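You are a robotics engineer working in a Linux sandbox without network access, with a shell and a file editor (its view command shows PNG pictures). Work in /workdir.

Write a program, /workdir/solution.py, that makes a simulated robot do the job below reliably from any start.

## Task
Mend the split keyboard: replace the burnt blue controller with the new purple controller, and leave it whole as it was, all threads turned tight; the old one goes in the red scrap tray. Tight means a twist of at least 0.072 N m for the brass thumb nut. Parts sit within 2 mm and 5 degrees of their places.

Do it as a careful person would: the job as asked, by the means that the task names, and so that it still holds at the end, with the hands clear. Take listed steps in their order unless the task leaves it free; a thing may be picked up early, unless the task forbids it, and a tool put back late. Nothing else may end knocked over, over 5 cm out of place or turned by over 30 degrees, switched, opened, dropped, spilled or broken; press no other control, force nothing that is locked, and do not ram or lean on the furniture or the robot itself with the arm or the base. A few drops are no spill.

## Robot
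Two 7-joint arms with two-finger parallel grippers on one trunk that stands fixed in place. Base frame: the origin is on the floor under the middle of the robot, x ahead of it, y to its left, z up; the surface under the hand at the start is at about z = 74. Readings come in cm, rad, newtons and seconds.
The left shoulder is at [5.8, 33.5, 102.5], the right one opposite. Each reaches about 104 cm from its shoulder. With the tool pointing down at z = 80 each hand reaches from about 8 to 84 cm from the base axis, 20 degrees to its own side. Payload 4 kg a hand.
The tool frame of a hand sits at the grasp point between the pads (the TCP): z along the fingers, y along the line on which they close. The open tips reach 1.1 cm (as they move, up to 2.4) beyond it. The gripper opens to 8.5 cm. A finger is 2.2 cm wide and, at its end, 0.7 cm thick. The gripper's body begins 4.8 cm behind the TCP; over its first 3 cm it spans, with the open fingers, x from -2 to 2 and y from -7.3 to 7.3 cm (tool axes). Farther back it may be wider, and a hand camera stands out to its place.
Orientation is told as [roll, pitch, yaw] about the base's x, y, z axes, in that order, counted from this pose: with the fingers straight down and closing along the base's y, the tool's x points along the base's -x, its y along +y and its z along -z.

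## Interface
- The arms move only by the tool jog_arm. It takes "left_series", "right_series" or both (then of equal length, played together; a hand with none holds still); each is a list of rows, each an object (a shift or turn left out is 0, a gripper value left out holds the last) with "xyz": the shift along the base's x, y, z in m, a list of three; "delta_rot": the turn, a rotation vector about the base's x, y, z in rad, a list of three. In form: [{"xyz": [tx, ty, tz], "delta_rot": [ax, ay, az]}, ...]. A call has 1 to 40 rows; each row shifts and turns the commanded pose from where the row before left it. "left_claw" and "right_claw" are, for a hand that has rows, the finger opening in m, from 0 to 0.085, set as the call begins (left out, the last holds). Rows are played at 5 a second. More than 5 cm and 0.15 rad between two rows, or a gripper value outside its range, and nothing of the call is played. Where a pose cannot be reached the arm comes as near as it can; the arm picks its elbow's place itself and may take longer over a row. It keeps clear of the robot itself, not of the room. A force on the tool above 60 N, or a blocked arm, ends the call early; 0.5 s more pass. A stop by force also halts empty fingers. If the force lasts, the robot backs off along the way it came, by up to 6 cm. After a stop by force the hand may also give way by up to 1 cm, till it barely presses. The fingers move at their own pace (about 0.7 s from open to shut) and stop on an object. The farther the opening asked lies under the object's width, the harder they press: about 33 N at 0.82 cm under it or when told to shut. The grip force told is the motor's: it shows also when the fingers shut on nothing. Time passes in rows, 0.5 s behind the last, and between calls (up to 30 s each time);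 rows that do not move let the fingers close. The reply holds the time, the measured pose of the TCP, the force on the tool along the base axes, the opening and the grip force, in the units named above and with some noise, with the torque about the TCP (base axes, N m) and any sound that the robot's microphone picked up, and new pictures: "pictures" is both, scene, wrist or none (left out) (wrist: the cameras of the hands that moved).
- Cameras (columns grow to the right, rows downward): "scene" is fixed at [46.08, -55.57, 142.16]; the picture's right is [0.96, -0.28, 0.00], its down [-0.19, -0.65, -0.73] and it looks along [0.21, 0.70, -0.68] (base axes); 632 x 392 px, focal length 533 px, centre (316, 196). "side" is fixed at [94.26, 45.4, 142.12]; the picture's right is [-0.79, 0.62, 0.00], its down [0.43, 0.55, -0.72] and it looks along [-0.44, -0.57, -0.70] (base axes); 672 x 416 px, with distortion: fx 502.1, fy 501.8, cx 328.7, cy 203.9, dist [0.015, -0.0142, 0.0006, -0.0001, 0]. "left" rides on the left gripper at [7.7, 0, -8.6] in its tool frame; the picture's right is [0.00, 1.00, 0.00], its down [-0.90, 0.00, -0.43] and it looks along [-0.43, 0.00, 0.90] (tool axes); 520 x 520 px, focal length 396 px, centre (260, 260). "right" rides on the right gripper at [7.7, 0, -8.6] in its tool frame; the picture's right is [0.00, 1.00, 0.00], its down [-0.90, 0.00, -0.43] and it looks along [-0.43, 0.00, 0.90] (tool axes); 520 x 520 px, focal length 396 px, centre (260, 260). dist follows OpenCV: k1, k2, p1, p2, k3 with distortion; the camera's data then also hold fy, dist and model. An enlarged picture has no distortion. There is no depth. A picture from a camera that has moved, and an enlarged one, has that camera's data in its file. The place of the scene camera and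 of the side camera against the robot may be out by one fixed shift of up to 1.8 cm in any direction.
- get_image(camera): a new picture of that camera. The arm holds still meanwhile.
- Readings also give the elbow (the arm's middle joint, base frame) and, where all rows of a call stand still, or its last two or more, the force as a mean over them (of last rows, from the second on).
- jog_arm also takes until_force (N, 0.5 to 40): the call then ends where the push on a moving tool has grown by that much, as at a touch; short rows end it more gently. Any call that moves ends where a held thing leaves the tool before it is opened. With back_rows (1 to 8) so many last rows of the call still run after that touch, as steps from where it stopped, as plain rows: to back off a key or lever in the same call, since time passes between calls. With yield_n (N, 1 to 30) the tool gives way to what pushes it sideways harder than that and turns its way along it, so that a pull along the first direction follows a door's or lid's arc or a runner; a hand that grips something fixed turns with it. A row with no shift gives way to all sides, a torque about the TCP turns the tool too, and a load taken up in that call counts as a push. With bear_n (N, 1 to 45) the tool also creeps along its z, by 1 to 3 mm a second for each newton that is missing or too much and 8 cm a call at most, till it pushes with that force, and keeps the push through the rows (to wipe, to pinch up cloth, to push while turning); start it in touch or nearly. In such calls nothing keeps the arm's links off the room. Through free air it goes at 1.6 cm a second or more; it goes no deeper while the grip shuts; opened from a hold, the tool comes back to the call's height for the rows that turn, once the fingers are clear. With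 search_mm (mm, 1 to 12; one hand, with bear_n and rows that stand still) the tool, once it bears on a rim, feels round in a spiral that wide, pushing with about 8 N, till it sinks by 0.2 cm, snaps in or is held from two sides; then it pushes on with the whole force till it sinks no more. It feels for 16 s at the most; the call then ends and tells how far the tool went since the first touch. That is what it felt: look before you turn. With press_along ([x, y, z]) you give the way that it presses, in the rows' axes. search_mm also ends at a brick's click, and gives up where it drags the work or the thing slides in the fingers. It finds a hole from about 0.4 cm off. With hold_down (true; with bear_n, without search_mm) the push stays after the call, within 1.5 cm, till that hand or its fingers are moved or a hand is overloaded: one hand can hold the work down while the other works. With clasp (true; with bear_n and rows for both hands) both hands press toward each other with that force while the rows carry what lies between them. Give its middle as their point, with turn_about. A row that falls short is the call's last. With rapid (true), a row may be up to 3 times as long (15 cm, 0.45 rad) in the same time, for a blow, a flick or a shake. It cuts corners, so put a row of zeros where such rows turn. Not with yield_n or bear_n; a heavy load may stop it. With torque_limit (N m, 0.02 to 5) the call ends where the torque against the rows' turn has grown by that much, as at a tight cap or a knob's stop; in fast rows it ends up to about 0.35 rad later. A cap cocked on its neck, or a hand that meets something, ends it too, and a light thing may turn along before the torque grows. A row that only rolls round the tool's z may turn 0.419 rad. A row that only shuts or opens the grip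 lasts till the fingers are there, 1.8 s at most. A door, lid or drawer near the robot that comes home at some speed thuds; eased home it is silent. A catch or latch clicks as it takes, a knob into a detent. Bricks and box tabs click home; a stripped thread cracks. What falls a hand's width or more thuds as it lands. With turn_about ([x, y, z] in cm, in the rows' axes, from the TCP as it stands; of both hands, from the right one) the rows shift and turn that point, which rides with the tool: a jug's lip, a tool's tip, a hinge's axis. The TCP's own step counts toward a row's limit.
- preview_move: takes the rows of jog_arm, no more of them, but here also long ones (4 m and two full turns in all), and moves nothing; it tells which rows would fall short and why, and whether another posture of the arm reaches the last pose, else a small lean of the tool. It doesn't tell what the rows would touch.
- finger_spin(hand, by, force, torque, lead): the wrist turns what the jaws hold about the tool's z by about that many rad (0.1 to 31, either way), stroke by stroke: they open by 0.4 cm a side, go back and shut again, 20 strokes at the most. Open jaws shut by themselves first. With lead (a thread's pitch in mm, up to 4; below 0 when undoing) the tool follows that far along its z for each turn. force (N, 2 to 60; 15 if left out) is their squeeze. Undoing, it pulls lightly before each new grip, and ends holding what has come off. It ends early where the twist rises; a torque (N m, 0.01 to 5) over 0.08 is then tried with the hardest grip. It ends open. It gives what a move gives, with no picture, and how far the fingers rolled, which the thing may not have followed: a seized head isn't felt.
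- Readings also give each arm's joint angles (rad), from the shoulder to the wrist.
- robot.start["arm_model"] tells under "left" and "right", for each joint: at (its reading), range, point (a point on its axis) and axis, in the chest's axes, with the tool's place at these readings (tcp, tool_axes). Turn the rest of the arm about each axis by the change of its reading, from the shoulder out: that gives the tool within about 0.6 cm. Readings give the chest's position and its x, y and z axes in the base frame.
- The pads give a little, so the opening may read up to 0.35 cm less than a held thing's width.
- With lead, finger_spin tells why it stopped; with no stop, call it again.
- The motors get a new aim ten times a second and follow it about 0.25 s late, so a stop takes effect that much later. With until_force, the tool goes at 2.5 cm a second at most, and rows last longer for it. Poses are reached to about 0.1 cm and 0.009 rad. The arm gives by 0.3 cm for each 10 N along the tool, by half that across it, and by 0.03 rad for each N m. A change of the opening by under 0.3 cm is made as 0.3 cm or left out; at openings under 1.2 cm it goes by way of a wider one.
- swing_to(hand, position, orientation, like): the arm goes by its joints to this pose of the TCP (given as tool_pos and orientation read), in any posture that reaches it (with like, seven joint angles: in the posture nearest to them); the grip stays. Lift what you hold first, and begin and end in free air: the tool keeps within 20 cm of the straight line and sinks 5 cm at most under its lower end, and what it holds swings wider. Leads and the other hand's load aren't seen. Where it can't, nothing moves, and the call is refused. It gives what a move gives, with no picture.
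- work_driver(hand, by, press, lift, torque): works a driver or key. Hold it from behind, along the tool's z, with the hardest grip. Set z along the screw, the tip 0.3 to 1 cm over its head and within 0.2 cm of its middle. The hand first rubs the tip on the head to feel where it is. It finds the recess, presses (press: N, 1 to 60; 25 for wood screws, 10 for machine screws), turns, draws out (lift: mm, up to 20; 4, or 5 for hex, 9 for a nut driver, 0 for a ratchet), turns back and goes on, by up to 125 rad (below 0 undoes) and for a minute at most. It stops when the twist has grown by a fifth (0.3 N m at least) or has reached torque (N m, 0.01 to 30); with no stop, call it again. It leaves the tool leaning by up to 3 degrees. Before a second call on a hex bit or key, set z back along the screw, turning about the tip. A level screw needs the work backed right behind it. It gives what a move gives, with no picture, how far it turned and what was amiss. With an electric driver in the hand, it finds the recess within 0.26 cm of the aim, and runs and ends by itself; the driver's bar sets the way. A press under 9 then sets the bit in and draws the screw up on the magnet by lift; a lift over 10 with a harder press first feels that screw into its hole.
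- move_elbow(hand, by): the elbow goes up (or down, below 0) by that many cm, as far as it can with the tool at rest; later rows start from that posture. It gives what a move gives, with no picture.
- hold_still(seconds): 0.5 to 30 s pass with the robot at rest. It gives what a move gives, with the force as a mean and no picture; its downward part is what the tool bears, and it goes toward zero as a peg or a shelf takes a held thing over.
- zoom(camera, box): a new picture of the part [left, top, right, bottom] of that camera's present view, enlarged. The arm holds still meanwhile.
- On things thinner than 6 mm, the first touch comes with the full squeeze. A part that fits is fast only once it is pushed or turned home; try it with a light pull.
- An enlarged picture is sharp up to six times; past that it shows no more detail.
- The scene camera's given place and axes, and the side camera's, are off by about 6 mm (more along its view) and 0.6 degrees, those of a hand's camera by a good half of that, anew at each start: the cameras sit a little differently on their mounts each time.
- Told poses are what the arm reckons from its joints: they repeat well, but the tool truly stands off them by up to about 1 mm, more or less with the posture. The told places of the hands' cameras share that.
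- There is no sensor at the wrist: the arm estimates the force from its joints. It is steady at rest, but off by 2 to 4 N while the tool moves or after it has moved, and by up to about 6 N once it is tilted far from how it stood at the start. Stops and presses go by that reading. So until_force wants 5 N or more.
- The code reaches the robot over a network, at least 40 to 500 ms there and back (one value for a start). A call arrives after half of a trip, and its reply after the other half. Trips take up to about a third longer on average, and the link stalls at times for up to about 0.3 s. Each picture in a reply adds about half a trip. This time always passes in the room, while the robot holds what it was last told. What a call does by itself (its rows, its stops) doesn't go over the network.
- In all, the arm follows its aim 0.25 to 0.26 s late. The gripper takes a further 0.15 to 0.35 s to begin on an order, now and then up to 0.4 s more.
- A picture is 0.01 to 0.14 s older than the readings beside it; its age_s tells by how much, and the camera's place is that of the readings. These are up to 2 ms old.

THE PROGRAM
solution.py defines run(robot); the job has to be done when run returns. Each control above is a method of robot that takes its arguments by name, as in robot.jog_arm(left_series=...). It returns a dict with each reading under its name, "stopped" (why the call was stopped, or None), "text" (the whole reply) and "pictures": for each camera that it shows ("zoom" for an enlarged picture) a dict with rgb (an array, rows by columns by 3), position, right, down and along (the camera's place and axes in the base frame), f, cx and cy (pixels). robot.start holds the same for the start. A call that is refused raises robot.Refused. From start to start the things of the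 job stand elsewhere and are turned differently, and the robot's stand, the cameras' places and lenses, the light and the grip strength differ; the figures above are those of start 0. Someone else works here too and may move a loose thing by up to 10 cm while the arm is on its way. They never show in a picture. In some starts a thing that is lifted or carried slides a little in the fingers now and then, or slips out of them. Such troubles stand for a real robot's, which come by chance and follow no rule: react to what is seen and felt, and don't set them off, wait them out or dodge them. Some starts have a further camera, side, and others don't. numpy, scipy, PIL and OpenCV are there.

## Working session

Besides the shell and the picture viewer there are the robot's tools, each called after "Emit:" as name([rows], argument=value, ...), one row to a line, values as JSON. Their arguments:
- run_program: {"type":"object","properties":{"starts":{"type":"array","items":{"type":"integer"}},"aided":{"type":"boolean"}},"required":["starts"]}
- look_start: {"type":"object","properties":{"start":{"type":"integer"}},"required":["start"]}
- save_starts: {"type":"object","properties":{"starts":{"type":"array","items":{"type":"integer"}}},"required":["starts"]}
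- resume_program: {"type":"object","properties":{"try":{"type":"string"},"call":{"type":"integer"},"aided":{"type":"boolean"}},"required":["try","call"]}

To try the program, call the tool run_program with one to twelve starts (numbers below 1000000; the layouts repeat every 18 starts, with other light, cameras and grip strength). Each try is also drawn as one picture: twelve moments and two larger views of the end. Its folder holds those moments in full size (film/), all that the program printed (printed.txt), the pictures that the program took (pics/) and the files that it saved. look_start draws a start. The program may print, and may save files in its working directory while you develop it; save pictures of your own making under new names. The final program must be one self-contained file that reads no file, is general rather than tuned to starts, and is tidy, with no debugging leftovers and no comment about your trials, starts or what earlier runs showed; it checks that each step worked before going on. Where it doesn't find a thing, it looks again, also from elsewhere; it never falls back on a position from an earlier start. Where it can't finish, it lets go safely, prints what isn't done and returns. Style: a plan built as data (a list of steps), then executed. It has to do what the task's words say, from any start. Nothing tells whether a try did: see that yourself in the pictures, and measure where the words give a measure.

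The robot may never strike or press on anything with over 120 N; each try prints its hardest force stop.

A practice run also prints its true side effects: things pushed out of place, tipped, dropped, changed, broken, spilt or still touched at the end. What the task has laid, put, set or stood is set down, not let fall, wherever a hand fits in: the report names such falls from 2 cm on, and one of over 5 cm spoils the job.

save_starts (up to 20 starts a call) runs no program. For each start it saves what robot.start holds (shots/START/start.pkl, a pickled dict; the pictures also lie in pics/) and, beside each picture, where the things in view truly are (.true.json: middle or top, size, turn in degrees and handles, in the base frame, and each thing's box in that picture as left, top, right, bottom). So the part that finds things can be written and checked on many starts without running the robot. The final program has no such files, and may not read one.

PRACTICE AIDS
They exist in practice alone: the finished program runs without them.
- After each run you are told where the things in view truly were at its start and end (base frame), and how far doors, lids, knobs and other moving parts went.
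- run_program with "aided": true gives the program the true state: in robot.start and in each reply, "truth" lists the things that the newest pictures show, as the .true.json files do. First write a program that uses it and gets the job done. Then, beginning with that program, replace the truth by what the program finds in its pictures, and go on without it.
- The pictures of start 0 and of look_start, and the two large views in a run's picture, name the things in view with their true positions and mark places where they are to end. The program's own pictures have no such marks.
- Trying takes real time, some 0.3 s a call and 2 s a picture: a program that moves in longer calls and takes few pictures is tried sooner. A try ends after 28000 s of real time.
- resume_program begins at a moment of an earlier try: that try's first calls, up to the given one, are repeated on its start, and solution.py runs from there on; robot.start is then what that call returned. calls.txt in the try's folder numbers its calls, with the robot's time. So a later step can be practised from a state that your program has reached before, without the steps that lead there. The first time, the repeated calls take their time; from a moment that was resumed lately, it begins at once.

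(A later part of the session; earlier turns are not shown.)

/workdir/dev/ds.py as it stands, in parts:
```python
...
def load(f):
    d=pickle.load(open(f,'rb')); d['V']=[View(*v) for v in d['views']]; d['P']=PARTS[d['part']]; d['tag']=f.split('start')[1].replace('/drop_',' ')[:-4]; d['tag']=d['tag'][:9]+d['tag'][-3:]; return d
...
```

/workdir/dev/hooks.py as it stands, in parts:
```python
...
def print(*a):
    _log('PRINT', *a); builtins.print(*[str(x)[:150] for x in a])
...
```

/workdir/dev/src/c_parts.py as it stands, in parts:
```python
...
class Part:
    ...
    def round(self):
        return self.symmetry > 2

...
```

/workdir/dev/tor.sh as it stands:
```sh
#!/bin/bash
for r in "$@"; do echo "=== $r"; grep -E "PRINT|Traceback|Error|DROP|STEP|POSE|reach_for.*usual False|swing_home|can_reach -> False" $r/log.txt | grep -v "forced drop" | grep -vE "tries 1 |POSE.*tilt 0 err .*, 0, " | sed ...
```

```bash
cd /workdir && dev/tor.sh runs/029_start{3,4,6} | grep -v "DROP\|swing_home" | cut -c1-140
```

```text
=== runs/029_start3
223.1 #69 POSE 34 near nut true [64.2, -19.8, 75.2] tilt 90 err (([-0.02, -0.01, -0.03]), 92, -179)
223.1 #70 reach_for near nut hand [ 64.3 -20.8 77. -0.1 -15. 99. ] span 1.6 play 1.15 bite 0.45 risk 0.23 detour 1.01
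341.0 #113 STEP ok take off the near nut tries 2 time 280
505.1 #155 POSE 44 far nut true [57.7, -11.0, 74.5] tilt 180 err (([0.06, 0.03, 0.03]), 180, 31)
505.1 #156 reach_for far nut hand [ 56.9 -11.2 76.5 -0. -45. 14.1] span 1.6 play 1.15 bite 0.51 risk 0.32 detour 2.55
586.4 #182 POSE 47 far nut true [67.5, -25.1, 74.9] tilt 180 err (([-0.01, 0.06, 0.05]), 180, -170)
586.4 #183 reach_for far nut hand [ 66.6 -24.8 76.9 -0. -45. -14.1] span 1.6 play 1.15 bite 0.52 risk 0.32 detour 2.55
665.1 #209 POSE 50 far nut true [65.5, -23.8, 75.2] tilt 90 err (([ 0.01, 0. , -0.06]), 90, 2)
665.1 #210 reach_for far nut hand [ 66.5 -23.8 77. -5.3 0. -168.5] span 1.6 play 1.15 bite 0.53 risk 0.12 detour 1.14
779.1 #253 STEP ok take off the far nut tries 2 time 438
882.3 #304 POSE 68 display true [58.9, -17.3, 75.0] tilt 12 err (([-0.02, 0.04, 0.02]), 11, 0)
882.3 #305 reach_for display hand [ 59. -16.1 77. 0.9 0. -96.5] span 3.8 play 1.15 bite 0.42 risk 0.38 detour 1.00
987.2 #352 STEP ok unplug the display tries 2 time 171
1135.0 #413 STEP ok put the burnt controller in the scrap tray tries 2 time 147
1369.7 #522 POSE 125 guard true [63.3, -27.1, 75.1] tilt 17 err (([ 0.01, 0.01, -0.01]), 17, 0)
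1369.7 #523 reach_for guard hand [ 63.1 -29.1 75.9 0.1 -0. -95.8] span 7.8 play 0.70 bite 0.90 risk 0.51 detour 1.00
1477.4 #570 STEP ok put the guard back tries 2 time 183
1735.3 #652 STEP ok screw the near nut tight tries 2 time 257
1996.1 #737 STEP ok screw the far nut tight tries 2 time 260
=== runs/029_start4
377.9 #122 STEP ok take off the far nut tries 2 time 188
423.5 #148 POSE 46 guard true [63.6, -24.7, 75.1] tilt 18 err (([ 0.02, -0.01, -0.12]), 13, 180)
423.5 #149 reach_for guard hand [ 63.7 -25.4 75.7 0.2 0. -85.4] span 7.8 play 0.70 bite 0.58 risk 0.51 detour 1.00
509.7 #190 STEP ok take off the guard tries 2 time 131
599.8 #240 STEP ok unplug the display tries 2 time 90
649.3 #265 POSE 66 burnt controller true [61.8, 24.0, 74.8] tilt 173 err (([-0.04, 0.02, 0.04]), 167, 180)
649.3 #265 STEP ok put the burnt controller in the scrap tray tries 2 time 49
723.6 #299 POSE 75 new controller true [58.9, -13.9, 74.4] tilt 173 err (([-0.02, 0.01, 0.05]), 172, -1)
723.6 #300 reach_for new controller hand [ 60.4 -13.3 76.7 1. -30. -161.1] span 1.8 play 1.15 bite 0.35 risk 1.32 detour 2.07
768.3 #314 PRINT plug in the new controller: the move was stopped: stopped in row 6 (right hand): the arm was blocked (upper arm on somethin
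773.0 #317 PRINT freeing the hand: the move was stopped: stopped in row 2 (right hand): the arm was blocked (upper arm on something outside)
774.2 #318 PRINT plug in the new controller: the move was stopped: stopped in row 2 (right hand): the arm was blocked (upper arm on somethin
858.2 #359 STEP ok plug in the new controller tries 4 time 208
1032.4 #451 STEP ok put the guard back tries 2 time 109
1098.7 #485 POSE 116 near nut true [60.8, -14.1, 74.5] tilt 180 err (([-0.01, -0.02, 0.06]), 180, 63)
1098.7 #486 reach_for near nut hand [ 59.7 -14. 76.5 -0. -45. -8. ] span 1.6 play 1.15 bite 0.44 risk 0.35 detour 2.42
1170.3 #512 POSE 119 near nut true [65.1, -21.4, 75.2] tilt 90 err (([-0.03, -0.01, -0.02]), 91, 178)
1170.3 #513 reach_for near nut hand [ 66.1 -21.3 77. 3.1 0. 178.5] span 1.6 play 1.15 bite 0.54 risk 0.12 detour 1.16
1399.7 #588 STEP ok screw the near nut tight tries 2 time 367
=== runs/029_start6
214.8 #70 reach_for near nut hand [ 64.6 -16.8 76.9 0. 0. -96.6] span 1.6 play 1.15 bite 0.46 risk 0.04 detour 1.00
305.1 #111 STEP ok take off the near nut tries 2 time 248
500.6 #174 reach_for guard hand [ 61.7 -12.4 75.3 0. 0. -86. ] span 7.8 play 0.70 bite 0.25 risk 1.53 detour 1.00
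593.8 #215 STEP ok take off the guard tries 2 time 142
650.5 #243 POSE 65 display true [58.6, -25.3, 75.0] tilt 72 err (([-0.02, -0.01, -0.02]), 76, 0)
734.0 #277 reach_for burnt controller hand [57.9 11. 76.7 0. 0. 49.1] span 3.3 play 1.15 bite 0.45 risk 0.29 detour 1.00
790.8 #299 STEP ok put the burnt controller in the scrap tray tries 2 time 140
817.5 #309 reach_for new controller hand [ 57.1 -28. 77.1 0. 0. -96.1] span 3.3 play 0.70 bite 0.45 risk 0.51 detour 1.00
944.5 #366 POSE 101 display true [58.6, -25.4, 75.0] tilt 65 err (([-0.01, -0.06, -0.05]), 72, 2)
944.5 #367 reach_for display hand [ 58.7 -24.9 76.8 -0.7 0. -96.7] span 3.8 play 1.15 bite 0.68 risk 0.26 detour 1.04
1078.7 #424 POSE 112 display true [60.9, -24.9, 74.9] tilt 180 err (([-0.01, -0.08, 0.1 ]), 178, 0)
1078.7 #425 reach_for display hand [ 59.9 -22.2 76.8 -3.8 -54.9 -66.2] span 1.4 play 1.15 bite 0.26 risk 1.34 detour 1.74
1155.8 #451 reach_for display hand [ 55.9 -26.4 77.1 0. 0. 3.2] span 1.4 play 1.15 bite 0.52 risk 0.01 detour 1.00
1266.2 #505 STEP ok plug in the display tries 2 time 341
1341.0 #540 POSE 140 guard true [63.9, -26.3, 75.5] tilt 4 err (([-0.04, 0.03, 0.01]), 0, 179)
1341.0 #541 reach_for guard hand [ 61.5 -26.2 77.5 0. 0. -1.6] span 3.8 play 1.15 bite 0.47 risk 0.01 detour 1.10
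1361.7 #548 PRINT put the guard back: the move was stopped: stopped in row 1 (right hand): the held thing left the tool; the commanded pose 
1385.7 #560 POSE 144 guard true [64.0, -26.7, 75.5] tilt 3 err (([-0.04, -0.04, -0. ]), 0, -180)
1385.7 #561 reach_for guard hand [ 62.8 -26.7 77.5 0. 0. 0.2] span 3.8 play 1.15 bite 0.46 risk 0.01 detour 1.09
1487.8 #608 STEP ok put the guard back tries 3 time 221
1740.2 #690 STEP ok screw the near nut tight tries 2 time 252
```

```bash
cd /workdir && awk '{n=substr($2,2)+0} n>=306 && n<=326' runs/029_start4/log.txt | grep -v TRUE | cut -c1-210; grep -h "let_go" runs/029_start*/log.txt runs/028_start*/log.txt | python -c "
import sys,re
for l in sys.stdin:
    v=[float(x) for x in re.findall(r'-?\d+\.\d*',l.split('->')[1])]
    if abs(v[4])>25: print([round(x) for x in v[:2]+v[4:6]],v[6:])
"; python - <<'EOF'
import pickle,glob
s=pickle.load(open(sorted(glob.glob('/workdir/shots/*/start.pkl'))[0],'rb'))
m=s['arm_model']['right']
print(m if len(str(m))<1500 else str(m)[:1500])
EOF
```

```text
 738.0 #306    push -> False pos [  60.38   -13.35    76.72     0.974  -29.794 -161.173] F [-0.6, -0.8, -1.1] gap 2.96/0.0 []
 740.0 #307    close_on -> None pos [  60.38   -13.35    76.74     0.974  -29.794 -161.173] F [-0.5, -0.7, -0.6] gap 1.79/24.8 []
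 741.8 #308    lift 1.200 -> None pos [  60.38   -13.37    77.94     0.974  -29.794 -161.173] F [-1.4, -0.7, -0.8] gap 1.79/24.6 []
 749.6 #310    fit 76 update share 0.65 d [-0.028 -0.08  -0.    -0.     0.    -0.   ]
 749.6 #310    update spares tray -> {'keyboa': [60.175, -5.212, 0.012], 'spares': [61.681, -28.582, 4.757], 'scrap ': [61.167, 22.695, -11.985]}
 749.6 #310 set_down [  55.25   -23.402   77.504   -0.      64.171 -168.448]
 761.9 #312    push 6 0.100 -> True pos [  55.21   -23.38    77.47     0.688   64.63  -167.476] F [0.2, 1.6, 3.5] gap 1.79/25.0 []
 763.9 #314    STOP jog_arm stopped in row 6 (right hand): the arm was blocked (upper arm on something outside); the commanded pose is now the measured one
 768.3 #314 PRINT plug in the new controller: the move was stopped: stopped in row 6 (right hand): the arm was blocked (upper arm on something outside); the commanded pose is now the measured one
 768.3 #314 == freeing the hand
 771.2 #317    STOP jog_arm stopped in row 2 (right hand): the arm was blocked (upper arm on something outside); the commanded pose is now the measured one
 773.0 #317 PRINT freeing the hand: the move was stopped: stopped in row 2 (right hand): the arm was blocked (upper arm on something outside); the commanded pose is now the measured one
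 773.0 #317 == plug in the new controller
 773.0 #318    STOP jog_arm stopped in row 2 (right hand): the arm was blocked (upper arm on something outside); the commanded pose is now the measured one
 774.2 #318 PRINT plug in the new controller: the move was stopped: stopped in row 2 (right hand): the arm was blocked (upper arm on something outside); the commanded pose is now the measured one
 774.2 #318 == freeing the hand
 778.1 #321    lift 3.000 -> None pos [  56.16   -25.84    82.45    13.178   67.494 -157.563] F [-0.1, 0.9, 2.9] gap 4.91/0.1 ['right hand out of reach, approached as far as the arm can: row 1 (row 1: joint 4 a
 778.1 #321 == plug in the new controller
 789.0 #323    swing_home -> None pos [ 48.08  -25.31  105.13    0.172   0.115  -0.286] F [-0.9, -0.6, -1.0] gap 4.91/0.0 []
 792.5 #325    fit 77 update share 0.96 d [ 0.03   0.087 -0.     0.     0.    -0.   ]
 792.5 #325    update spares tray -> {'keyboa': [60.175, -5.212, 0.012], 'spares': [61.704, -28.493, 4.75], 'scrap ': [61.167, 22.695, -11.985]}
[52, -18, 45, -162] [0.721, 0.873, 0.564, 2.466, 0.353, -0.963, -0.518]
[63, -20, 60, -167] [0.325, 1.031, 0.152, 2.265, 0.052, -1.196, -0.14]
[61, -25, 64, -171] [0.14, 1.126, 0.014, 2.334, 0.017, -1.438, -0.005]
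[61, -25, 64, -171] [0.279, 1.129, 0.185, 2.337, 0.031, -1.435, -0.173]
[62, -25, 64, -172] [0.271, 1.112, 0.173, 2.314, 0.037, -1.401, -0.168]
[61, -23, 64, -169] [0.312, 1.133, 0.187, 2.344, 0.037, -1.449, -0.176]
[62, -23, 64, -169] [0.323, 1.117, 0.202, 2.314, 0.042, -1.403, -0.188]
[65, -36, 64, 178] [0.061, 1.066, 0.147, 2.274, 0.028, -1.319, -0.134]
[64, -36, 64, 178] [-0.22, 1.079, -0.192, 2.29, 0.01, -1.333, 0.192]
[65, -36, 65, 178] [-0.175, 1.096, -0.143, 2.257, 0.007, -1.33, 0.147]
[63, -36, 64, 178] [-0.045, 1.094, 0.019, 2.321, 0.017, -1.396, -0.009]
[56, -27, 55, -172] [0.248, 1.011, 0.173, 2.492, 0.073, -1.321, -0.15]
[54, -27, 64, -172] [-0.62, 1.651, -0.946, 2.531, 0.051, -1.716, 1.19]
[55, -18, 64, -162] [0.089, 1.183, -0.236, 2.475, 0.014, -1.607, 0.255]
[68, -25, 64, -172] [0.386, 1.121, 0.367, 2.154, 0.07, -1.225, -0.356]
[59, -27, 65, -172] [0.143, 1.161, 0.058, 2.4, 0.03, -1.545, -0.042]
[59, -32, -25, 2] [-0.014, 0.682, -0.031, 2.011, 0.693, 0.01, 2.475]
[59, -27, 65, -173] [-0.134, 1.166, -0.284, 2.429, 0.012, -1.543, 0.295]
[61, -27, -50, 7] [-0.398, 1.047, -0.707, 2.283, 2.793, 1.004, 0.731]
[73, -21, 30, -169] [-0.051, 0.916, -0.394, 1.546, 1.016, 0.319, -0.841]
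[70, -21, 64, -170] [0.443, 1.117, 0.367, 2.054, 0.07, -1.119, -0.368]
[71, -21, 64, -169] [-0.62, 1.888, -1.429, 1.991, 3.009, 1.246, -1.403]
[62, -27, 64, -173] [0.845, 1.513, 1.018, 2.347, 0.084, -1.48, -1.136]
[70, -26, 64, -174] [0.216, 1.087, 0.152, 2.075, 0.031, -1.138, -0.15]
[71, -26, 65, -174] [-0.623, 1.592, -1.127, 2.03, 3.018, 1.208, -1.841]
{'at': [-0.45152, 0.46757, -0.94911, 1.55858, 0.38781, 1.31685, 2.59548], 'range': [[-3.05433, 3.05433], [-2.19911, 2.19911], [-3.05433, 3.05433], [0.03491, 2.53073], [-3.05433, 3.05433], [-2.04204, 2.04204], [-3.05433, 3.05433]], 'point': [[6.0, -33.0, -12.84], [5.77, -33.48, 0.0], [14.02, -38.19, 18.78], [22.3, -41.8, 37.79], [39.29, -30.79, 32.78], [48.04, -25.46, 30.12], [48.02, -25.44, 13.37]], 'axis': [[0.0, 0.0, 1.0], [0.4363, 0.8998, 0.0], [-0.4056, 0.1966, -0.8927], [-0.3989, 0.8406, 0.3664], [-0.8273, -0.5022, 0.2516], [-0.5189, 0.8549, 0.0004], [0.0006, -0.0001, 1.0]], 'slides': [False, False, False, False, False, False, False], 'tcp': [48.02, -25.44, -0.83], 'tool_axes': [[-1.0, 0.0006, 0.0006], [0.0006, 1.0, 0.0001], [-0.0006, 0.0001, -1.0]]}
```

```bash
cd /workdir && wc -l dev/src/*.py && cat dev/src/a_geometry.py dev/src/c_parts.py
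```

```text
   74 dev/src/a_geometry.py
  286 dev/src/b_vision.py
  235 dev/src/c_parts.py
  238 dev/src/d_hand.py
  125 dev/src/e_grasp.py
  518 dev/src/f_job.py
 1476 total
import functools
import itertools
from dataclasses import dataclass, replace

import cv2
import numpy as np
from scipy.optimize import least_squares
from scipy.spatial.transform import Rotation

# ---------------------------------------------------------------- poses (4 x 4, cm and rad)


def pose(x=0.0, y=0.0, z=0.0, roll=0.0, pitch=0.0, yaw=0.0):
    frame = np.eye(4)
    frame[:3, :3] = Rotation.from_euler("xyz", [roll, pitch, yaw]).as_matrix()
    frame[:3, 3] = x, y, z
    return frame


def steps_to_poses(steps):
    """Turns rows of (shift, rotation vector) into poses."""
    steps = np.array(steps, float)
    frames = np.tile(np.eye(4), steps.shape[:-1] + (1, 1))
    frames[..., :3, :3] = Rotation.from_rotvec(steps[..., 3:]).as_matrix()
    frames[..., :3, 3] = steps[..., :3]
    return frames


def step_between(start, end):
    """The (shift, rotation vector) that leads from one pose to another, in the first one's axes."""
    change = inverse(start) @ end
    return np.r_[change[:3, 3], Rotation.from_matrix(change[:3, :3]).as_rotvec()]


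def mean_pose(frames):
    return frames[0] @ steps_to_poses(np.mean([step_between(frames[0], frame) for frame in frames], axis=0))


def inverse(frame):
    return np.linalg.inv(frame)


def carry_points(frame, points):
    return np.asarray(points, float) @ frame[..., :3, :3].swapaxes(-1, -2) + frame[..., None, :3, 3]


def shifted(frame, x=0.0, y=0.0, z=0.0):
    return pose(x, y, z) @ frame


def at_height(frame, z):
    return shifted(frame, z=z - frame[2, 3])


def heading(frame):
    return float(np.arctan2(-frame[0, 1], frame[1, 1]))


def upright(frame):
    return pose(*frame[:3, 3], yaw=heading(frame))


def tilt(frame):
    return float(np.arccos(np.clip(frame[2, 2], -1, 1)))


def wrapped(angle, period=2 * np.pi):
    return (angle + period / 2) % period - period / 2


def apart(first, second):
    return float(np.linalg.norm(first[:2, 3] - second[:2, 3]))


# ---------------------------------------------------------------- the things of the job
# The keyboard's axes have their origin on the table, midway between the studs; x runs toward the
# USB end, y toward the keys. A part's origin is the middle of its top face (of its circuit board).

DARK, PAD, GOLD = (-0.33, -0.33, -0.33), (0, 1, -0.3), (1, 0.3, -0.8)
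RED, GREEN, BLUE, PURPLE = (1, -1, 0), (-1, 1, 0), (-1, 0, 1), (0, -1, 1)
BRASS, BORE, ORANGE, BEIGE = (0.7, 0.3, -1), (0.5, -1.2, 0), (1, 0, -1), (2, 0, -2)

PIN_PITCH = 0.254
PIN_PLACES = [((index - 5.5) * PIN_PITCH, y) for index in range(12) for y in (-0.762, 0.762)]
HEADER_ROW = [(index - 1.5) * PIN_PITCH for index in range(4)]
STUDS = [(-3.2, 1.3), (3.2, -1.3)]
TRAY_FLOOR, KEY_TOP, STUD_TOP, NUT_TOP = 0.4, 2.03, 4.65, 4.85
GOOD_FIT = 0.5
THUMB_KEYS = [(-5.5, 2.35), (-4.4, 4.05), (-3.8, 5.85)]
LETTER_KEYS = [(x + row, 4.4 + 1.8 * column) for column, x in enumerate((1.05, 1.25, 1.55, 1.15, 0.65))
               for row in (-1.7, 0, 1.7)]


def moved(model, frame):
    return np.c_[carry_points(frame, model[:, :3]), model[:, 3:6] @ frame[:3, :3].T, model[:, 6:]]


def keyboard_edges():
    key = rectangle(-0.8, 0.8, 0.8, KEY_TOP, ORANGE, 0.3, corner=0.2, pitch=0.3)
    return np.vstack([moved(key, pose(x, y)) for x, y in THUMB_KEYS]
                     + [line((-1.45, 3.55, KEY_TOP), (3.55, 3.55, KEY_TOP), DARK, 0.5, 0.3)]
                     + [line((x - 2.5, y + 0.7, KEY_TOP), (x - 2.5, y - 0.7, KEY_TOP), DARK, 0.5, 0.3)
                        for x, y in LETTER_KEYS[1::3]])


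def nut_edges():
    return np.vstack([circles([(0, 0, 0)], 0.2, BORE, count=24), circles([(0, 0, 0)], 0.785, BRASS, 0.79, 67)])


def guard_edges():
    return np.vstack([rectangle(-3.9, 3.9, 1.9, 0, GREEN, corner=0.5, pitch=0.2),
                      circles([(x, y, 0) for x, y in STUDS], -0.25, GREEN, count=16)])


def display_edges():
    return np.vstack([rectangle(-1.9, 1.9, 0.7, 0, RED, 0.12), rectangle(-1.3, 1.7, 0.62, 0.25, GREEN, 0.25)])


def held_display_edges():
    """What shows between the fingers: the pins, both ends, and the rear part of the sides."""
    x = -1.632
    pins = [line(start, end, GOLD, pitch=0.03) for y in HEADER_ROW for start, end in (
        ((x, y - 0.032, -0.78), (x, y - 0.032, -0.66)), ((x, y + 0.032, -0.66), (x, y + 0.032, -0.78)),
        ((x, y + 0.02, -0.79), (x, y - 0.02, -0.79)))]
    return np.vstack(pins + [
        line((-1.9, 0.6, -0.12), (-1.9, -0.6, -0.12), RED, pitch=0.06),
        line((-1.3, 0.55, 0.25), (-1.3, -0.55, 0.25), GREEN, pitch=0.06),
        line((1.7, -0.55, 0.25), (1.7, 0.55, 0.25), DARK, pitch=0.04),
        line((1.2, -0.7, 0), (1.85, -0.7, 0), RED, pitch=0.04), line((1.85, 0.7, 0), (1.2, 0.7, 0), RED, pitch=0.04)])


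def controller_edges(tone, burnt=False):
    pads = [(x, y, 0) for x, y in PIN_PLACES if not burnt or not -1.2 < x < 0.6]
    chip = [] if burnt else [rectangle(-0.75, -0.05, 0.35, 0.1, (0, 0, -1), 0.1)]
    return np.vstack([circles(pads, 0.093, PAD), rectangle(-1.65, 1.65, 0.9, 0, tone, 0.16, corner=0.12)] + chip)


def nut_solids():
    return [drum(0, 0, 0.2, -1.1, -1.1, HOLE), drum(0, 0, 0.44, -1.1, -0.8, OWN_COLOUR),
            drum(0, 0, 0.78, -0.8, 0, OWN_COLOUR), drum(0, 0, 0.2, 0, 0, HOLE)]


def guard_solids():
    below, above = ([drum(x, y, 0.2, z, z, HOLE) for x, y in STUDS] for z in (-0.3, 0))
    return below + [block(-3.9, 3.9, -1.9, 1.9, -0.3, 0, OWN_COLOUR)] + above


def display_solids():
    return [block(-1.66, -1.6, -0.42, 0.42, -0.79, -0.37), block(-0.25, 0.45, -0.35, 0.35, -0.79, -0.12, BLACK),
            block(-1.76, -1.5, -0.5, 0.5, -0.37, -0.12, BLACK), block(-1.9, 1.9, -0.7, 0.7, -0.12, 0, OWN_COLOUR),
            block(-1.3, 1.7, -0.62, 0.62, 0, 0.25, BLACK)]


def controller_solids(burnt=False):
    pins = [block(-1.43, 1.43, y - 0.03, y + 0.03, -0.81, -0.41) for y in (-0.762, 0.762)]
    strips = [block(-1.52, 1.52, y - 0.125, y + 0.125, -0.41, -0.16, BLACK) for y in (-0.762, 0.762)]
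    mark = drum(-0.3, 0, 0.88, 0, 0) if burnt else block(-0.75, -0.05, -0.35, 0.35, 0, 0.1, BLACK)
    return pins + strips + [block(-1.65, 1.65, -0.9, 0.9, -0.16, 0, OWN_COLOUR), mark,
                            block(0.98, 1.72, -0.45, 0.45, 0, 0.32)]


def keyboard_solids():
    case = [block(-6.8, 4.4, -2.4, 7.8, 0, 1.2), block(-4.0, 4.4, 7.8, 12.8, 0, 1.2)]
    sockets = [block(-0.72, 2.32, y - 0.13, y + 0.13, 0, 1.71) for y in (-0.762, 0.762)]
    keys = [block(x - 0.85, x + 0.85, y - 0.9, y + 0.9, 0, KEY_TOP + 0.15) for x, y in THUMB_KEYS + LETTER_KEYS]
    studs = [drum(x, y, 0.35, 0, STUD_TOP) for x, y in STUDS]
    return case + sockets + keys + studs + [block(-1.7, -1.15, -0.6, 0.6, 0, 2.68)]


def tray_solids(x, y, rim):
    """The floor, and walls from post to post round the corners."""
    turns = np.radians([quarter + step for quarter in (0, 90, 180, 270) for step in (1, 45, 89)])
    spokes = np.c_[np.cos(turns), np.sin(turns)]
    posts = [drum(*place, 0.3, 0, rim) for place in np.sign(spokes) * (x - 1.2, y - 1.2) + 0.9 * spokes]
    walls = [(points_of(pair), PLAIN) for pair in zip(posts, posts[1:] + posts[:1])]
    return [(points_of(posts) * (1, 1, TRAY_FLOOR / rim), PLAIN)] + walls


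@dataclass(frozen=True, eq=False)
class Fixture:
    """A big thing on the table, and the patch of colour that gives it away."""
    name: str
    edges: np.ndarray
    solids: list
    colour: str
    patch: np.ndarray       # the patch's pose in the thing's axes, x along its length
    patch_size: tuple


@dataclass(frozen=True, eq=False)
class Part:
    name: str
    colour: str
    edges: np.ndarray
    held_edges: np.ndarray
    solids: list
    size: tuple             # length, width and thickness of the body that the fingers take
    symmetry: int           # how many turns about z leave it as it was
    grip_at: tuple          # x of the fingers' middle, depth of the fingertips under the origin
    seat: np.ndarray        # its place in the keyboard's axes
    spot: np.ndarray        # where it waits, in the spares tray's axes

    @property
    def width(self):
        return self.size[1]

    @property
    def round(self):
        return self.symmetry > 2

    @property
    def middle(self):
        return pose(z=-self.size[2] / 2)


KEYBOARD = Fixture("keyboard", keyboard_edges(), keyboard_solids(), "orange", pose(-4.62, 4.1, KEY_TOP, yaw=1.12),
                   (5.9, 2.4))
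SPARES = Fixture("spares tray", rectangle(-8.5, 8.5, 10.5, 1.2, BEIGE, 1.2, corner=1.2, pitch=0.4),
                 tray_solids(8.5, 10.5, 1.2) + [block(x, x + 0.6, -9.0, -3.1, 0, 1.15) for x in (0.3, 4.8)],
                 "beige", pose(z=0.8, yaw=np.pi / 2), (21.0, 17.0))
SCRAP = Fixture("scrap tray", rectangle(-4.5, 4.5, 5.5, 2.2, RED, 2.2, corner=1.2, pitch=0.3),
                tray_solids(4.5, 5.5, 2.2), "red", pose(z=1.5, yaw=np.pi / 2), (11.4, 9.6))

NEAR_NUT, FAR_NUT = (
    Part(name, "brass", nut_edges(), nut_edges(), nut_solids(), (1.56, 1.56, 0.8), 24, (0, 0.95),
         pose(*stud, NUT_TOP), pose(4.0, y, 1.5))
    for name, stud, y in zip(("near thumb nut", "far thumb nut"), STUDS, (6.0, 1.0)))
GUARD = Part("guard", "green", guard_edges(), guard_edges(), guard_solids(), (7.8, 3.8, 0.3), 2, (0, 0.65),
             pose(z=3.75), pose(2.85, -6.05, 1.45))
DISPLAY = Part("display", "red", display_edges(), held_display_edges(), display_solids(), (3.8, 1.4, 0.12), 1,
               (-0.85, 0.52), pose(0.2, 0, 3.05), pose(-3.6, -1.0, 1.2))
OLD_CONTROLLER, NEW_CONTROLLER = (
    Part(name, colour, controller_edges(tone, burnt), controller_edges(tone, burnt), controller_solids(burnt),
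         (3.3, 1.8, 0.16), 1, (0, 0.45), pose(0.8, 0, 2.12), pose(-3.5, y, 1.2))
    for name, colour, tone, burnt, y in (("burnt controller", "blue", BLUE, True, -6.5),
                                         ("new controller", "purple", PURPLE, False, 6.0)))


def patches(views, colour, frame, half, cell, bridge):
    """Patches of a colour on the level of a pose, within `half` of it: pose (x along it), length, width."""
    seen = np.max([view.from_above(view.mask(colour), frame, half, half, cell) for view in views], axis=0) > 0.5
    found = []
    for contour in cv2.findContours(bridged(seen, bridge / cell), cv2.RETR_EXTERNAL, cv2.CHAIN_APPROX_SIMPLE)[0]:
        corners = (cv2.boxPoints(cv2.minAreaRect(contour))[:, ::-1] - len(seen) // 2) * cell
        short, long = sorted(np.diff(corners[:3], axis=0), key=np.linalg.norm)
        place = frame @ pose(*corners.mean(axis=0), yaw=wrapped(np.arctan2(long[1], long[0]), np.pi))
        found.append((place, np.linalg.norm(long) + cell, np.linalg.norm(short) + cell))
    return found


def recognise(fixture, views, table):
    """A fixture's pose in pictures of the whole table, or None."""
    found = []
    for place, *size in patches(views, fixture.colour, pose(60, 0, table + fixture.patch[2, 3]), 55, 0.15, 0.6):
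        if np.allclose(size, fixture.patch_size, rtol=0.15, atol=0.8):
            guesses = [place @ pose(yaw=turn) @ inverse(fixture.patch) for turn in (0, np.pi)]
            found += [fit(fixture.edges, views, guess, (0.9, 0.9, 0, 0, 0, 0.15), step=0.3) for guess in guesses
                      if fixture is KEYBOARD or abs(heading(guess)) <= np.pi / 2]
    frame, share = max(found, key=lambda result: result[1], default=(None, 0))
    return frame if share > 0.4 else None


def find_pose(part, silhouettes, place):
    """A loose part's pose, or None: roughly by its solids, then finely by its edges if its top is up."""
    frame = fit_solids(part.solids, part.middle, part.size, silhouettes, place)
    agreement = np.median([silhouette.agreement(part.solids, frame) for silhouette in silhouettes])
    if tilt(frame) < 0.7:
        views, free = [silhouette.view for silhouette in silhouettes], (0.2, 0.2, 0.3, 0.1, 0.1, 0.1 * (not part.round))
        guesses = [fit(part.edges, views, guess @ pose(yaw=turn), np.multiply(free, (1.5, 1, 0.4, 0, 0, 0.6)))[0]
                   for guess in (frame, upright(frame)) for turn in ((0, np.pi) if part.symmetry == 1 else (0,))]
        fine, share = max((refine(part.edges, views, guess, guess, free) for guess in guesses), key=lambda r: r[1])
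        if share > GOOD_FIT:
            return upright(fine) if tilt(fine) < 0.1 else fine
    return frame if agreement > 0.55 else None


class KeyTracker:
    """Follows the keyboard by the letters on its keys, as they looked when its pose was well known."""
    CELL, LETTER, RANGE = 0.03, 0.66, 0.75

    def __init__(self, view, keyboard):
        self.letters = [(key, self.cut(view, keyboard, key, self.LETTER)) for key in THUMB_KEYS[1:] + LETTER_KEYS]

    def cut(self, view, keyboard, key, half):
        return view.from_above(view.rgb[..., 1], keyboard @ pose(*key, KEY_TOP), half, half, self.CELL)

    def shifts(self, view, keyboard):
        for key, letter in self.letters:
            scores = cv2.matchTemplate(self.cut(view, keyboard, key, self.LETTER + self.RANGE), letter,
                                       cv2.TM_CCOEFF_NORMED)
            row, column = np.add(np.unravel_index(np.argmax(scores[1:-1, 1:-1]), np.subtract(scores.shape, 2)), 1)
            if scores[row, column] > 0.85 and letter.min() > 0:
                fine = [0.5 * (before - after) / min(before - 2 * top + after, -1e-6) for before, top, after in
                        (scores[row - 1:row + 2, column], scores[row, column - 1:column + 2])]
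                yield (*key, *((np.add((row, column), fine) - len(scores) // 2) * self.CELL))

    def follow(self, view, keyboard):
        """The keyboard's pose now, or None if it is not near the pose given."""
        for _ in range(3):
            shifts = np.array(list(self.shifts(view, keyboard)))
            if len(shifts) < 4:
                return None
            x, y, dx, dy = shifts.T
            result = least_squares(lambda p: np.r_[p[0] - p[2] * y - dx, p[1] + p[2] * x - dy], np.zeros(3),
                                   loss="soft_l1", f_scale=0.01)
            keyboard = keyboard @ pose(*result.x[:2], yaw=result.x[2])
        return keyboard if np.sum(np.hypot(*result.fun.reshape(2, -1)) < 0.04) >= 4 else None
```

```bash
cd /workdir && cat dev/src/d_hand.py dev/src/e_grasp.py
```

```text
# ---------------------------------------------------------------- the hand and its camera

SHOULDER, UPRIGHT_REACH = pose(5.8, -33.5), 67.0


class Trouble(Exception):
    """A step did not work as it should; it may be tried again."""


def fingertip_reach(gap):
    return float(np.interp(gap, (1.8, 3.0, 3.8, 5.0, 8.5), (2.4, 2.36, 2.27, 2.08, 1.07)))


def bearing(frame):
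    """The direction of a place, seen from the right shoulder."""
    x, y = (frame - SHOULDER)[:2, 3]
    return float(np.arctan2(y, x))


def facing(frame):
    """An easy pose for the hand at a place: in line with the arm, and leaning back if the place is far."""
    lean = np.clip((apart(frame, SHOULDER) - UPRIGHT_REACH) / 30, 0, 0.7)
    return pose(*frame[:3, 3], pitch=-lean, yaw=bearing(frame))


def wound(frame):
    """A hand pose's yaw, counted the way that the wrist has room for."""
    most = bearing(frame) + 0.7
    return most - (most - heading(frame)) % (2 * np.pi)


class Hand:
    """An arm. Its pose lies midway between the pads: z away from the fingertips, y along the closing line."""
    OPEN, ROW_TURN, ROW_ROLL = 8.5, 0.14, 0.41

    def __init__(self, robot, side):
        self.robot, self.side, self.reply, self.snapped = robot, side, robot.start, False
        self.wrist_zero = self.reading("joint angles")[-1] - heading(self.pose)
        self.anchor()

    def reading(self, name):
        return self.reply[f"{self.side}_{name}"]

    @property
    def pose(self):
        return pose(*self.reading("tool_pos"), *self.reading("orientation"))

    @property
    def flipped(self):
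        return self.reading("joint angles")[5] < 0

    def holds(self, width):
        return abs(self.reading("finger_gap") - width) < 0.25 and self.reading("grip_force") > 5

    def anchor(self):
        """Takes the measured pose for the commanded one; the yaw counts whole turns of the wrist."""
        self.aim = self.pose
        wrist = self.reading("joint angles")[-1] - self.wrist_zero
        self.yaw = wrist + wrapped(heading(self.aim) - wrist)

    def between(self, start, goal, pace):
        """Poses a row apart on the straight way to a goal."""
        turn = wrapped(heading(goal) - heading(start))
        if abs(turn) > 0.2:
            turn = wound(goal) - self.yaw
        lean = step_between(pose(yaw=turn) @ start, goal)[3:]
        shift = goal[:3, 3] - start[:3, 3]
        count = int(np.ceil(max(1, np.linalg.norm(shift) / pace, (abs(turn) + np.linalg.norm(lean)) / self.ROW_TURN)))
        parts = np.arange(1, count + 1) / count
        frames = np.array([pose(yaw=turn * part) @ start @ steps_to_poses([0, 0, 0, *lean * part]) for part in parts])
        frames[:, :3, 3] = start[:3, 3] + np.outer(parts, shift)
        return list(frames)

    def route(self, goal, pace):
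        """Poses a row apart to a goal. A long turn is made upright, as the wrist might else flip over."""
        stops = [self.aim, goal]
        if abs(wound(goal) - self.yaw) > 1.2 and max(map(tilt, stops)) > 0.5:
            place = pose(*goal[:3, 3], yaw=bearing(goal)) @ pose(min(0.0, UPRIGHT_REACH - apart(goal, SHOULDER)))
            stops[1:1] = [pose(*place[:3, 3], yaw=heading(stop)) for stop in stops]
        return [frame for start, end in zip(stops, stops[1:]) for frame in self.between(start, end, pace)]

    def can_reach(self, goal):
        frames = self.route(shifted(goal, z=5), pace=4.0)[::-3][::-1] + [goal]
        return "every row is in reach" in self.robot.preview_move(**{f"{self.side}_series": self.rows(frames)})["text"]

    def rows(self, frames):
        tools = np.array([self.aim] + frames)
        turns = Rotation.from_matrix(tools[1:, :3, :3] @ tools[:-1, :3, :3].swapaxes(1, 2)).as_rotvec()
        return [{"xyz": (shift / 100).tolist(), "delta_rot": turn.tolist()}
                for shift, turn in zip(np.diff(tools[:, :3, 3], axis=0), turns)]

    def play(self, frames, claw=None, **options):
        """Runs through poses, a row each; gives the reason for a stop, or None."""
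        if claw is not None:
            options[f"{self.side}_claw"] = claw / 100
        for first in range(0, len(frames), 40):
            batch = frames[first:first + 40]
            self.reply = self.robot.jog_arm(**{f"{self.side}_series": self.rows(batch)}, **options)
            self.yaw += np.sum(wrapped(np.diff([heading(frame) for frame in [self.aim] + batch])))
            self.aim = batch[-1]
            self.snapped |= "snap" in self.reply["text"]
            if self.reply["stopped"]:
                break
        miss = step_between(self.aim, self.pose)
        fell_short = np.linalg.norm(miss[:3]) > 0.25 or np.linalg.norm(miss[3:]) > 0.04
        if self.reply["stopped"] or fell_short and np.linalg.norm(self.reading("contact_force")) < 9:
            self.anchor()
        return self.reply["stopped"]

    def follow(self, frames, claw=None):
        stopped = self.play(frames + frames[-1:], claw)
        if stopped:
            raise Trouble(f"the move was stopped: {stopped}")

    def move(self, goal, pace=3.0, claw=None):
        self.follow(self.between(self.aim, goal, pace), claw)

    def lift(self, by, pace=1.0):
        self.move(shifted(self.aim, z=by), pace)

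    def set_claw(self, claw):
        self.follow([self.aim] * 4, claw)

    def settle(self, goal):
        """Comes down to a pose in short steps, and learns from them how far the arm stands off its aim."""
        for count, height in enumerate((0.6, 0.4, 0.2, 0.0), 1):
            self.move(shifted(goal, z=height), pace=1.0)
            self.aim = self.aim @ steps_to_poses(step_between(self.aim, self.pose) / count)
        if np.abs(step_between(self.pose, goal)[:3]).max() > 0.2:
            raise Trouble("the hand does not get to its place")

    def push(self, goal, force=6, pace=0.08):
        """Goes toward a pose until the push has grown by `force`; tells whether it has."""
        stopped = self.play(self.between(self.aim, goal, pace), until_force=force)
        if stopped and "force" not in stopped:
            raise Trouble(f"the move was stopped: {stopped}")
        return bool(stopped)

    def lower(self, by, force=6, pace=0.08):
        return self.push(shifted(self.aim, z=-by), force, pace)

    def press_till_snap(self):
        """Presses down, harder each time, until something is heard to snap in."""
        for force in (24, 31, 38):
            if not self.snapped and not self.lower(0.095 * force, force, pace=0.1):
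                self.move(at_height(self.aim, self.pose[2, 3] + 0.1), pace=0.5)

    def roll(self, angle, claw):
        """Sets the fingers, then rolls the wrist alone."""
        count = max(1, int(np.ceil(abs(angle) / self.ROW_ROLL)))
        self.follow([self.aim] * 4 + [self.aim @ pose(yaw=angle * (row + 1) / count) for row in range(count)], claw)

    def swing_home(self):
        """Goes back to the pose and the posture of the start."""
        position, orientation, like = (list(self.robot.start[f"{self.side}_{name}"])
                                       for name in ("tool_pos", "orientation", "joint angles"))
        self.reply = self.robot.swing_to(hand=self.side, position=position, orientation=orientation, like=like)
        self.anchor()

    def spin(self, **arguments):
        self.reply = self.robot.finger_spin(hand=self.side, **arguments)
        self.anchor()
        return self.reply["stopped"] or ""


class Camera:
    """A hand's camera. Its told pose is steadier than the hand's, so a view takes the hand's pose from it."""

    def __init__(self, robot, hand):
        self.robot, self.hand = robot, hand
        self.lens = robot.start["pictures"][hand.side]
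        self.mount = self.told_mount = inverse(hand.pose) @ camera_pose(self.lens)
        self.offset, self.gains = np.eye(4), np.ones(3)

    def balance(self, views):
        """Takes the table, which fills most of these views, for grey."""
        grey = np.median(np.vstack([view.rgb[:300].reshape(-1, 3) for view in views]), axis=0)
        self.gains = self.gains * grey.mean() / grey
        for view in views:
            view.rgb *= grey.mean() / grey

    def view(self, picture):
        return View(picture, self.offset @ camera_pose(picture) @ inverse(self.told_mount), self.mount, self.gains)

    def wide(self):
        return self.view(self.robot.get_image(camera=self.hand.side)["pictures"][self.hand.side])

    def zoom(self, target, half):
        """An enlarged picture of what lies within `half` cm of a pose."""
        local = (inverse(self.hand.pose @ self.mount) @ target)[:3, 3]
        scale, size = self.lens["f"] / max(local[2], 1.0), min(self.lens["rgb"].shape[:2])
        reach = int(np.clip(half * scale, size / 12, size / 2))
        column, row = (int(np.clip(middle + scale * offset, reach, size - reach))
                       for middle, offset in zip((self.lens["cx"], self.lens["cy"]), local))
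        box = [column - reach, row - reach, column + reach, row + reach]
        return self.robot.zoom(camera=self.hand.side, box=box)["pictures"]["zoom"]

    def close(self, target, half):
        return self.view(self.zoom(target, half))

    def tie_to_hand(self, shots):
        """Brings the told camera poses in line with the hand's, from (hand pose, picture) at opposite yaws."""
        self.mount = self.told_mount = mean_pose([inverse(hand) @ camera_pose(picture) for hand, picture in shots])
        misses = [(hand @ self.mount - camera_pose(picture))[:3, 3] for hand, picture in shots]
        self.offset = pose(*np.mean(misses, axis=0))

    def calibrate(self, shots, keyboard):
        """Finds the true mount and the keyboard's pose from shots of both nuts; the height is known."""
        self.tie_to_hand(shots)
        views, nuts = [self.view(picture) for _, picture in shots], [pose(*stud, NUT_TOP) for stud in STUDS]
        for reach in (1.0, 0.2):
            marks = []
            for view, nut in itertools.product(views, nuts):
                frame, share = fit(NEAR_NUT.edges, [view], keyboard @ nut, (reach, reach, 0, 0, 0, 0))
                if share > 0.45:
                    marks.append((view, nut, view.project(frame[:3, 3])))
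            if len(marks) < 1.5 * len(views):
                raise Trouble("the thumb nuts don't show clearly")
            keyboard = self.adjust(views, marks, keyboard)
        return keyboard

    def adjust(self, views, marks, keyboard):
        def errors(guess):
            found = []
            for view in views:
                view.frame = view.hand @ self.told_mount @ steps_to_poses(guess[:6])
            for view, nut, pixel in marks:
                point = (keyboard @ pose(*guess[6:8], yaw=guess[8]) @ nut)[:3, 3]
                found += list((view.project(point) - pixel) / view.scale_at(point) / 0.01)
            return np.r_[found, guess[:3] / 0.4, guess[3:6] / 0.008]

        best = least_squares(errors, np.zeros(9), loss="soft_l1").x
        if np.percentile(np.abs(errors(best)[:-6]), 85) > 5:
            raise Trouble("the views of the thumb nuts disagree")
        self.mount = self.told_mount @ steps_to_poses(best[:6])
        return keyboard @ pose(*best[6:8], yaw=best[8])


# ---------------------------------------------------------------- room for the hand, and grasps

PAD_HALF, FULL_BITE, LEAST_BITE = 1.1, 0.45, 0.15
PLAY_AND_MARGIN = {1.15: 0.3, 0.7: 0.1}     # how much wider than a part the fingers open: the room kept round them
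LEANS = np.radians([0, 15, -15, 30, -30, 45, -45, 55, -55])
SHIFTS = (0, 0.25, -0.25, 0.5, -0.5, 0.75, -0.75, 1, -1)


class Relief:
    """A map of how high things stand, each widened by a margin."""
    CELL, CORNER, SHAPE = 0.1, (10.0, -80.0), (1100, 1600)

    def __init__(self, places, floor, margin):
        self.heights = np.full(self.SHAPE, floor, np.float32)
        solids = [carry_points(frame, points) for thing, frame in places.items() for points, _ in thing.solids]
        for points in sorted(solids, key=lambda points: points[:, 2].max()):
            border, top = cv2.convexHull(self.cells(points)[:, ::-1].copy()), max(floor, points[:, 2].max())
            cv2.fillConvexPoly(self.heights, border, top)
            cv2.polylines(self.heights, [border], True, top, int(round(2 * margin / self.CELL)))

    def cells(self, points):
        return np.int32(np.clip((points[..., :2] - self.CORNER) / self.CELL, 0, np.subtract(self.SHAPE, 1)))

    def clearance(self, frame, points):
        """How far points that ride with a pose could sink before one of them touches."""
        points = carry_points(frame, points)
        cells = self.cells(points)
        return np.min(points[..., 2] - self.heights[cells[..., 0], cells[..., 1]], axis=-1)


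@functools.lru_cache(maxsize=None)
def hand_points(narrowest, widest):
    """Points that span the hand and its camera, with the fingers anywhere between two openings."""
    tip = -fingertip_reach(narrowest)
    finger = points_of([block(-PAD_HALF, PAD_HALF, narrowest / 2, widest / 2 + thickness, tip + low, tip + high,
                              pitch=pitch) for thickness, low, high, pitch in
                        ((0.7, 0, 1.8, 0.4), (1.5, 1.8, 3.5, 0.6), (3.05, 3.5, 7.2, 1.0))])
    body = [block(-2, 2, -7.3, 7.3, 4.8, 7.8, pitch=1.5), block(-9.2, -4, -2, 2, 8.6, 12, pitch=1.5)]
    wrist = [drum(0, 0, 5.3, z, z + 2) for z in range(8, 28, 4)]
    return np.vstack([finger, finger * [1, -1, 1], points_of(body + wrist)])


@dataclass(frozen=True, eq=False)
class Grasp:
    part: Part
    frame: np.ndarray       # the part's pose
    hand: np.ndarray        # the hand's pose on it
    span: float             # how far apart the fingers stand on the part
    play: float = max(PLAY_AND_MARGIN)
    usual: bool = True      # whether it is the grasp that the part is mounted with

    @property
    def grip(self):
        return inverse(self.hand) @ self.frame

    def bite(self):
        """How far the pads reach over the part's sides."""
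        x, y = np.multiply(self.part.size[:2], 0 if self.part.round else 0.5)
        body = carry_points(self.grip, block(-x, x, -y, y, -self.part.size[2], 0, pitch=0.2)[0])
        return np.max(np.minimum(body[:, 2] + fingertip_reach(self.span), PAD_HALF - np.abs(body[:, 0])))

    def raised_over(self, relief):
        """The same grasp, as much higher as the hand has to be to touch nothing else."""
        lift = max(0.0, -relief.clearance(self.hand, hand_points(self.span, self.span + self.play)))
        return replace(self, hand=shifted(self.hand, z=lift), usual=self.usual and lift < 0.15)

    def risk(self):
        """Grows with a small bite, little room, and an awkward attitude of the hand."""
        easy = facing(self.hand)
        lean = step_between(easy, self.hand @ pose(yaw=-heading(inverse(easy) @ self.hand)))[3:5]
        return (5 * max(0.0, FULL_BITE - self.bite()) + 0.6 * (max(PLAY_AND_MARGIN) - self.play)
                + 0.2 * (self.span > self.part.width) + 0.4 * np.linalg.norm(lean) + max(0.0, lean[1])
                + 0.03 * abs(wound(self.hand) - bearing(self.hand) + 0.5))

    def detour(self):
        """The cost of setting the part down again for the usual grasp; grows with its tilt and fall then."""
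        hand = pose(pitch=righting_pitch(self.grip))
        part_foot = carry_points(hand @ self.grip, points_of(self.part.solids))[:, 2].min()
        finger_foot = carry_points(hand, hand_points(self.span, self.span))[:, 2].min()
        return 0.0 if self.usual else 1 + left_to_chance(hand @ self.grip, part_foot - finger_foot)


def usual_grasp(part, frame):
    x, depth = part.grip_at
    return Grasp(part, frame, frame @ pose(x, 0, fingertip_reach(part.width) - depth), part.width)


def righting_pitch(grip):
    """The hand's pitch that stands a held part up, as far as the hand can lean over a table."""
    pitch = np.arctan2(-grip[0, 2], grip[2, 2])
    return float(np.clip(pitch, -0.87, 1.12)) if abs(pitch) > 0.3 else 0.0


def left_to_chance(frame, fall):
    """Grows with the tilt and the fall of a part that is let go; past its edge, it falls on its back."""
    return max(0.0, tilt(frame) - 0.3) + 3.0 * (tilt(frame) > 1.55) + 0.6 * max(0.0, fall)


def grasps_by_attitude(part, frame):
    """For each attitude of the hand, the ways to take a part: along its side, with more or less play."""
    count, (x, depth) = max(4, part.symmetry), part.grip_at
    for index in range(count):
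        axes, as_before = frame @ pose(yaw=2 * np.pi * index / count), index * part.symmetry % count == 0
        side, span = part.size[1::-1] if index % 2 else part.size[:2]
        most_shift = 0.85 + side / 2 * (not part.round)
        level = np.arctan2(axes[2, 0], axes[2, 2])
        stand = axes @ part.middle @ pose(x * as_before, pitch=level)
        back = pose(z=fingertip_reach(span) - depth + part.size[2] / 2)
        for lean in {-level, *LEANS}:
            hands = {shift: stand @ pose(shift * most_shift, pitch=lean) @ back for shift in SHIFTS}
            if abs(axes[2, 1]) < 0.7 and tilt(hands[0]) < 1.0:
                yield [Grasp(part, axes if as_before else frame, hand, span, play,
                             usual=as_before and lean == -level and not shift)
                       for shift, hand in hands.items() for play in PLAY_AND_MARGIN if span + play <= Hand.OPEN]


def best_grasps(part, frame, reliefs, cost):
    """The best grasp for each attitude of the hand, the cheapest first. `reliefs` holds one for each play."""
    found = []
    for grasps in grasps_by_attitude(part, frame):
        raised = [grasp.raised_over(reliefs[grasp.play]) for grasp in grasps]
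        found += sorted((grasp for grasp in raised if grasp.bite() > LEAST_BITE), key=cost)[:1]
    return sorted(found, key=cost)
```

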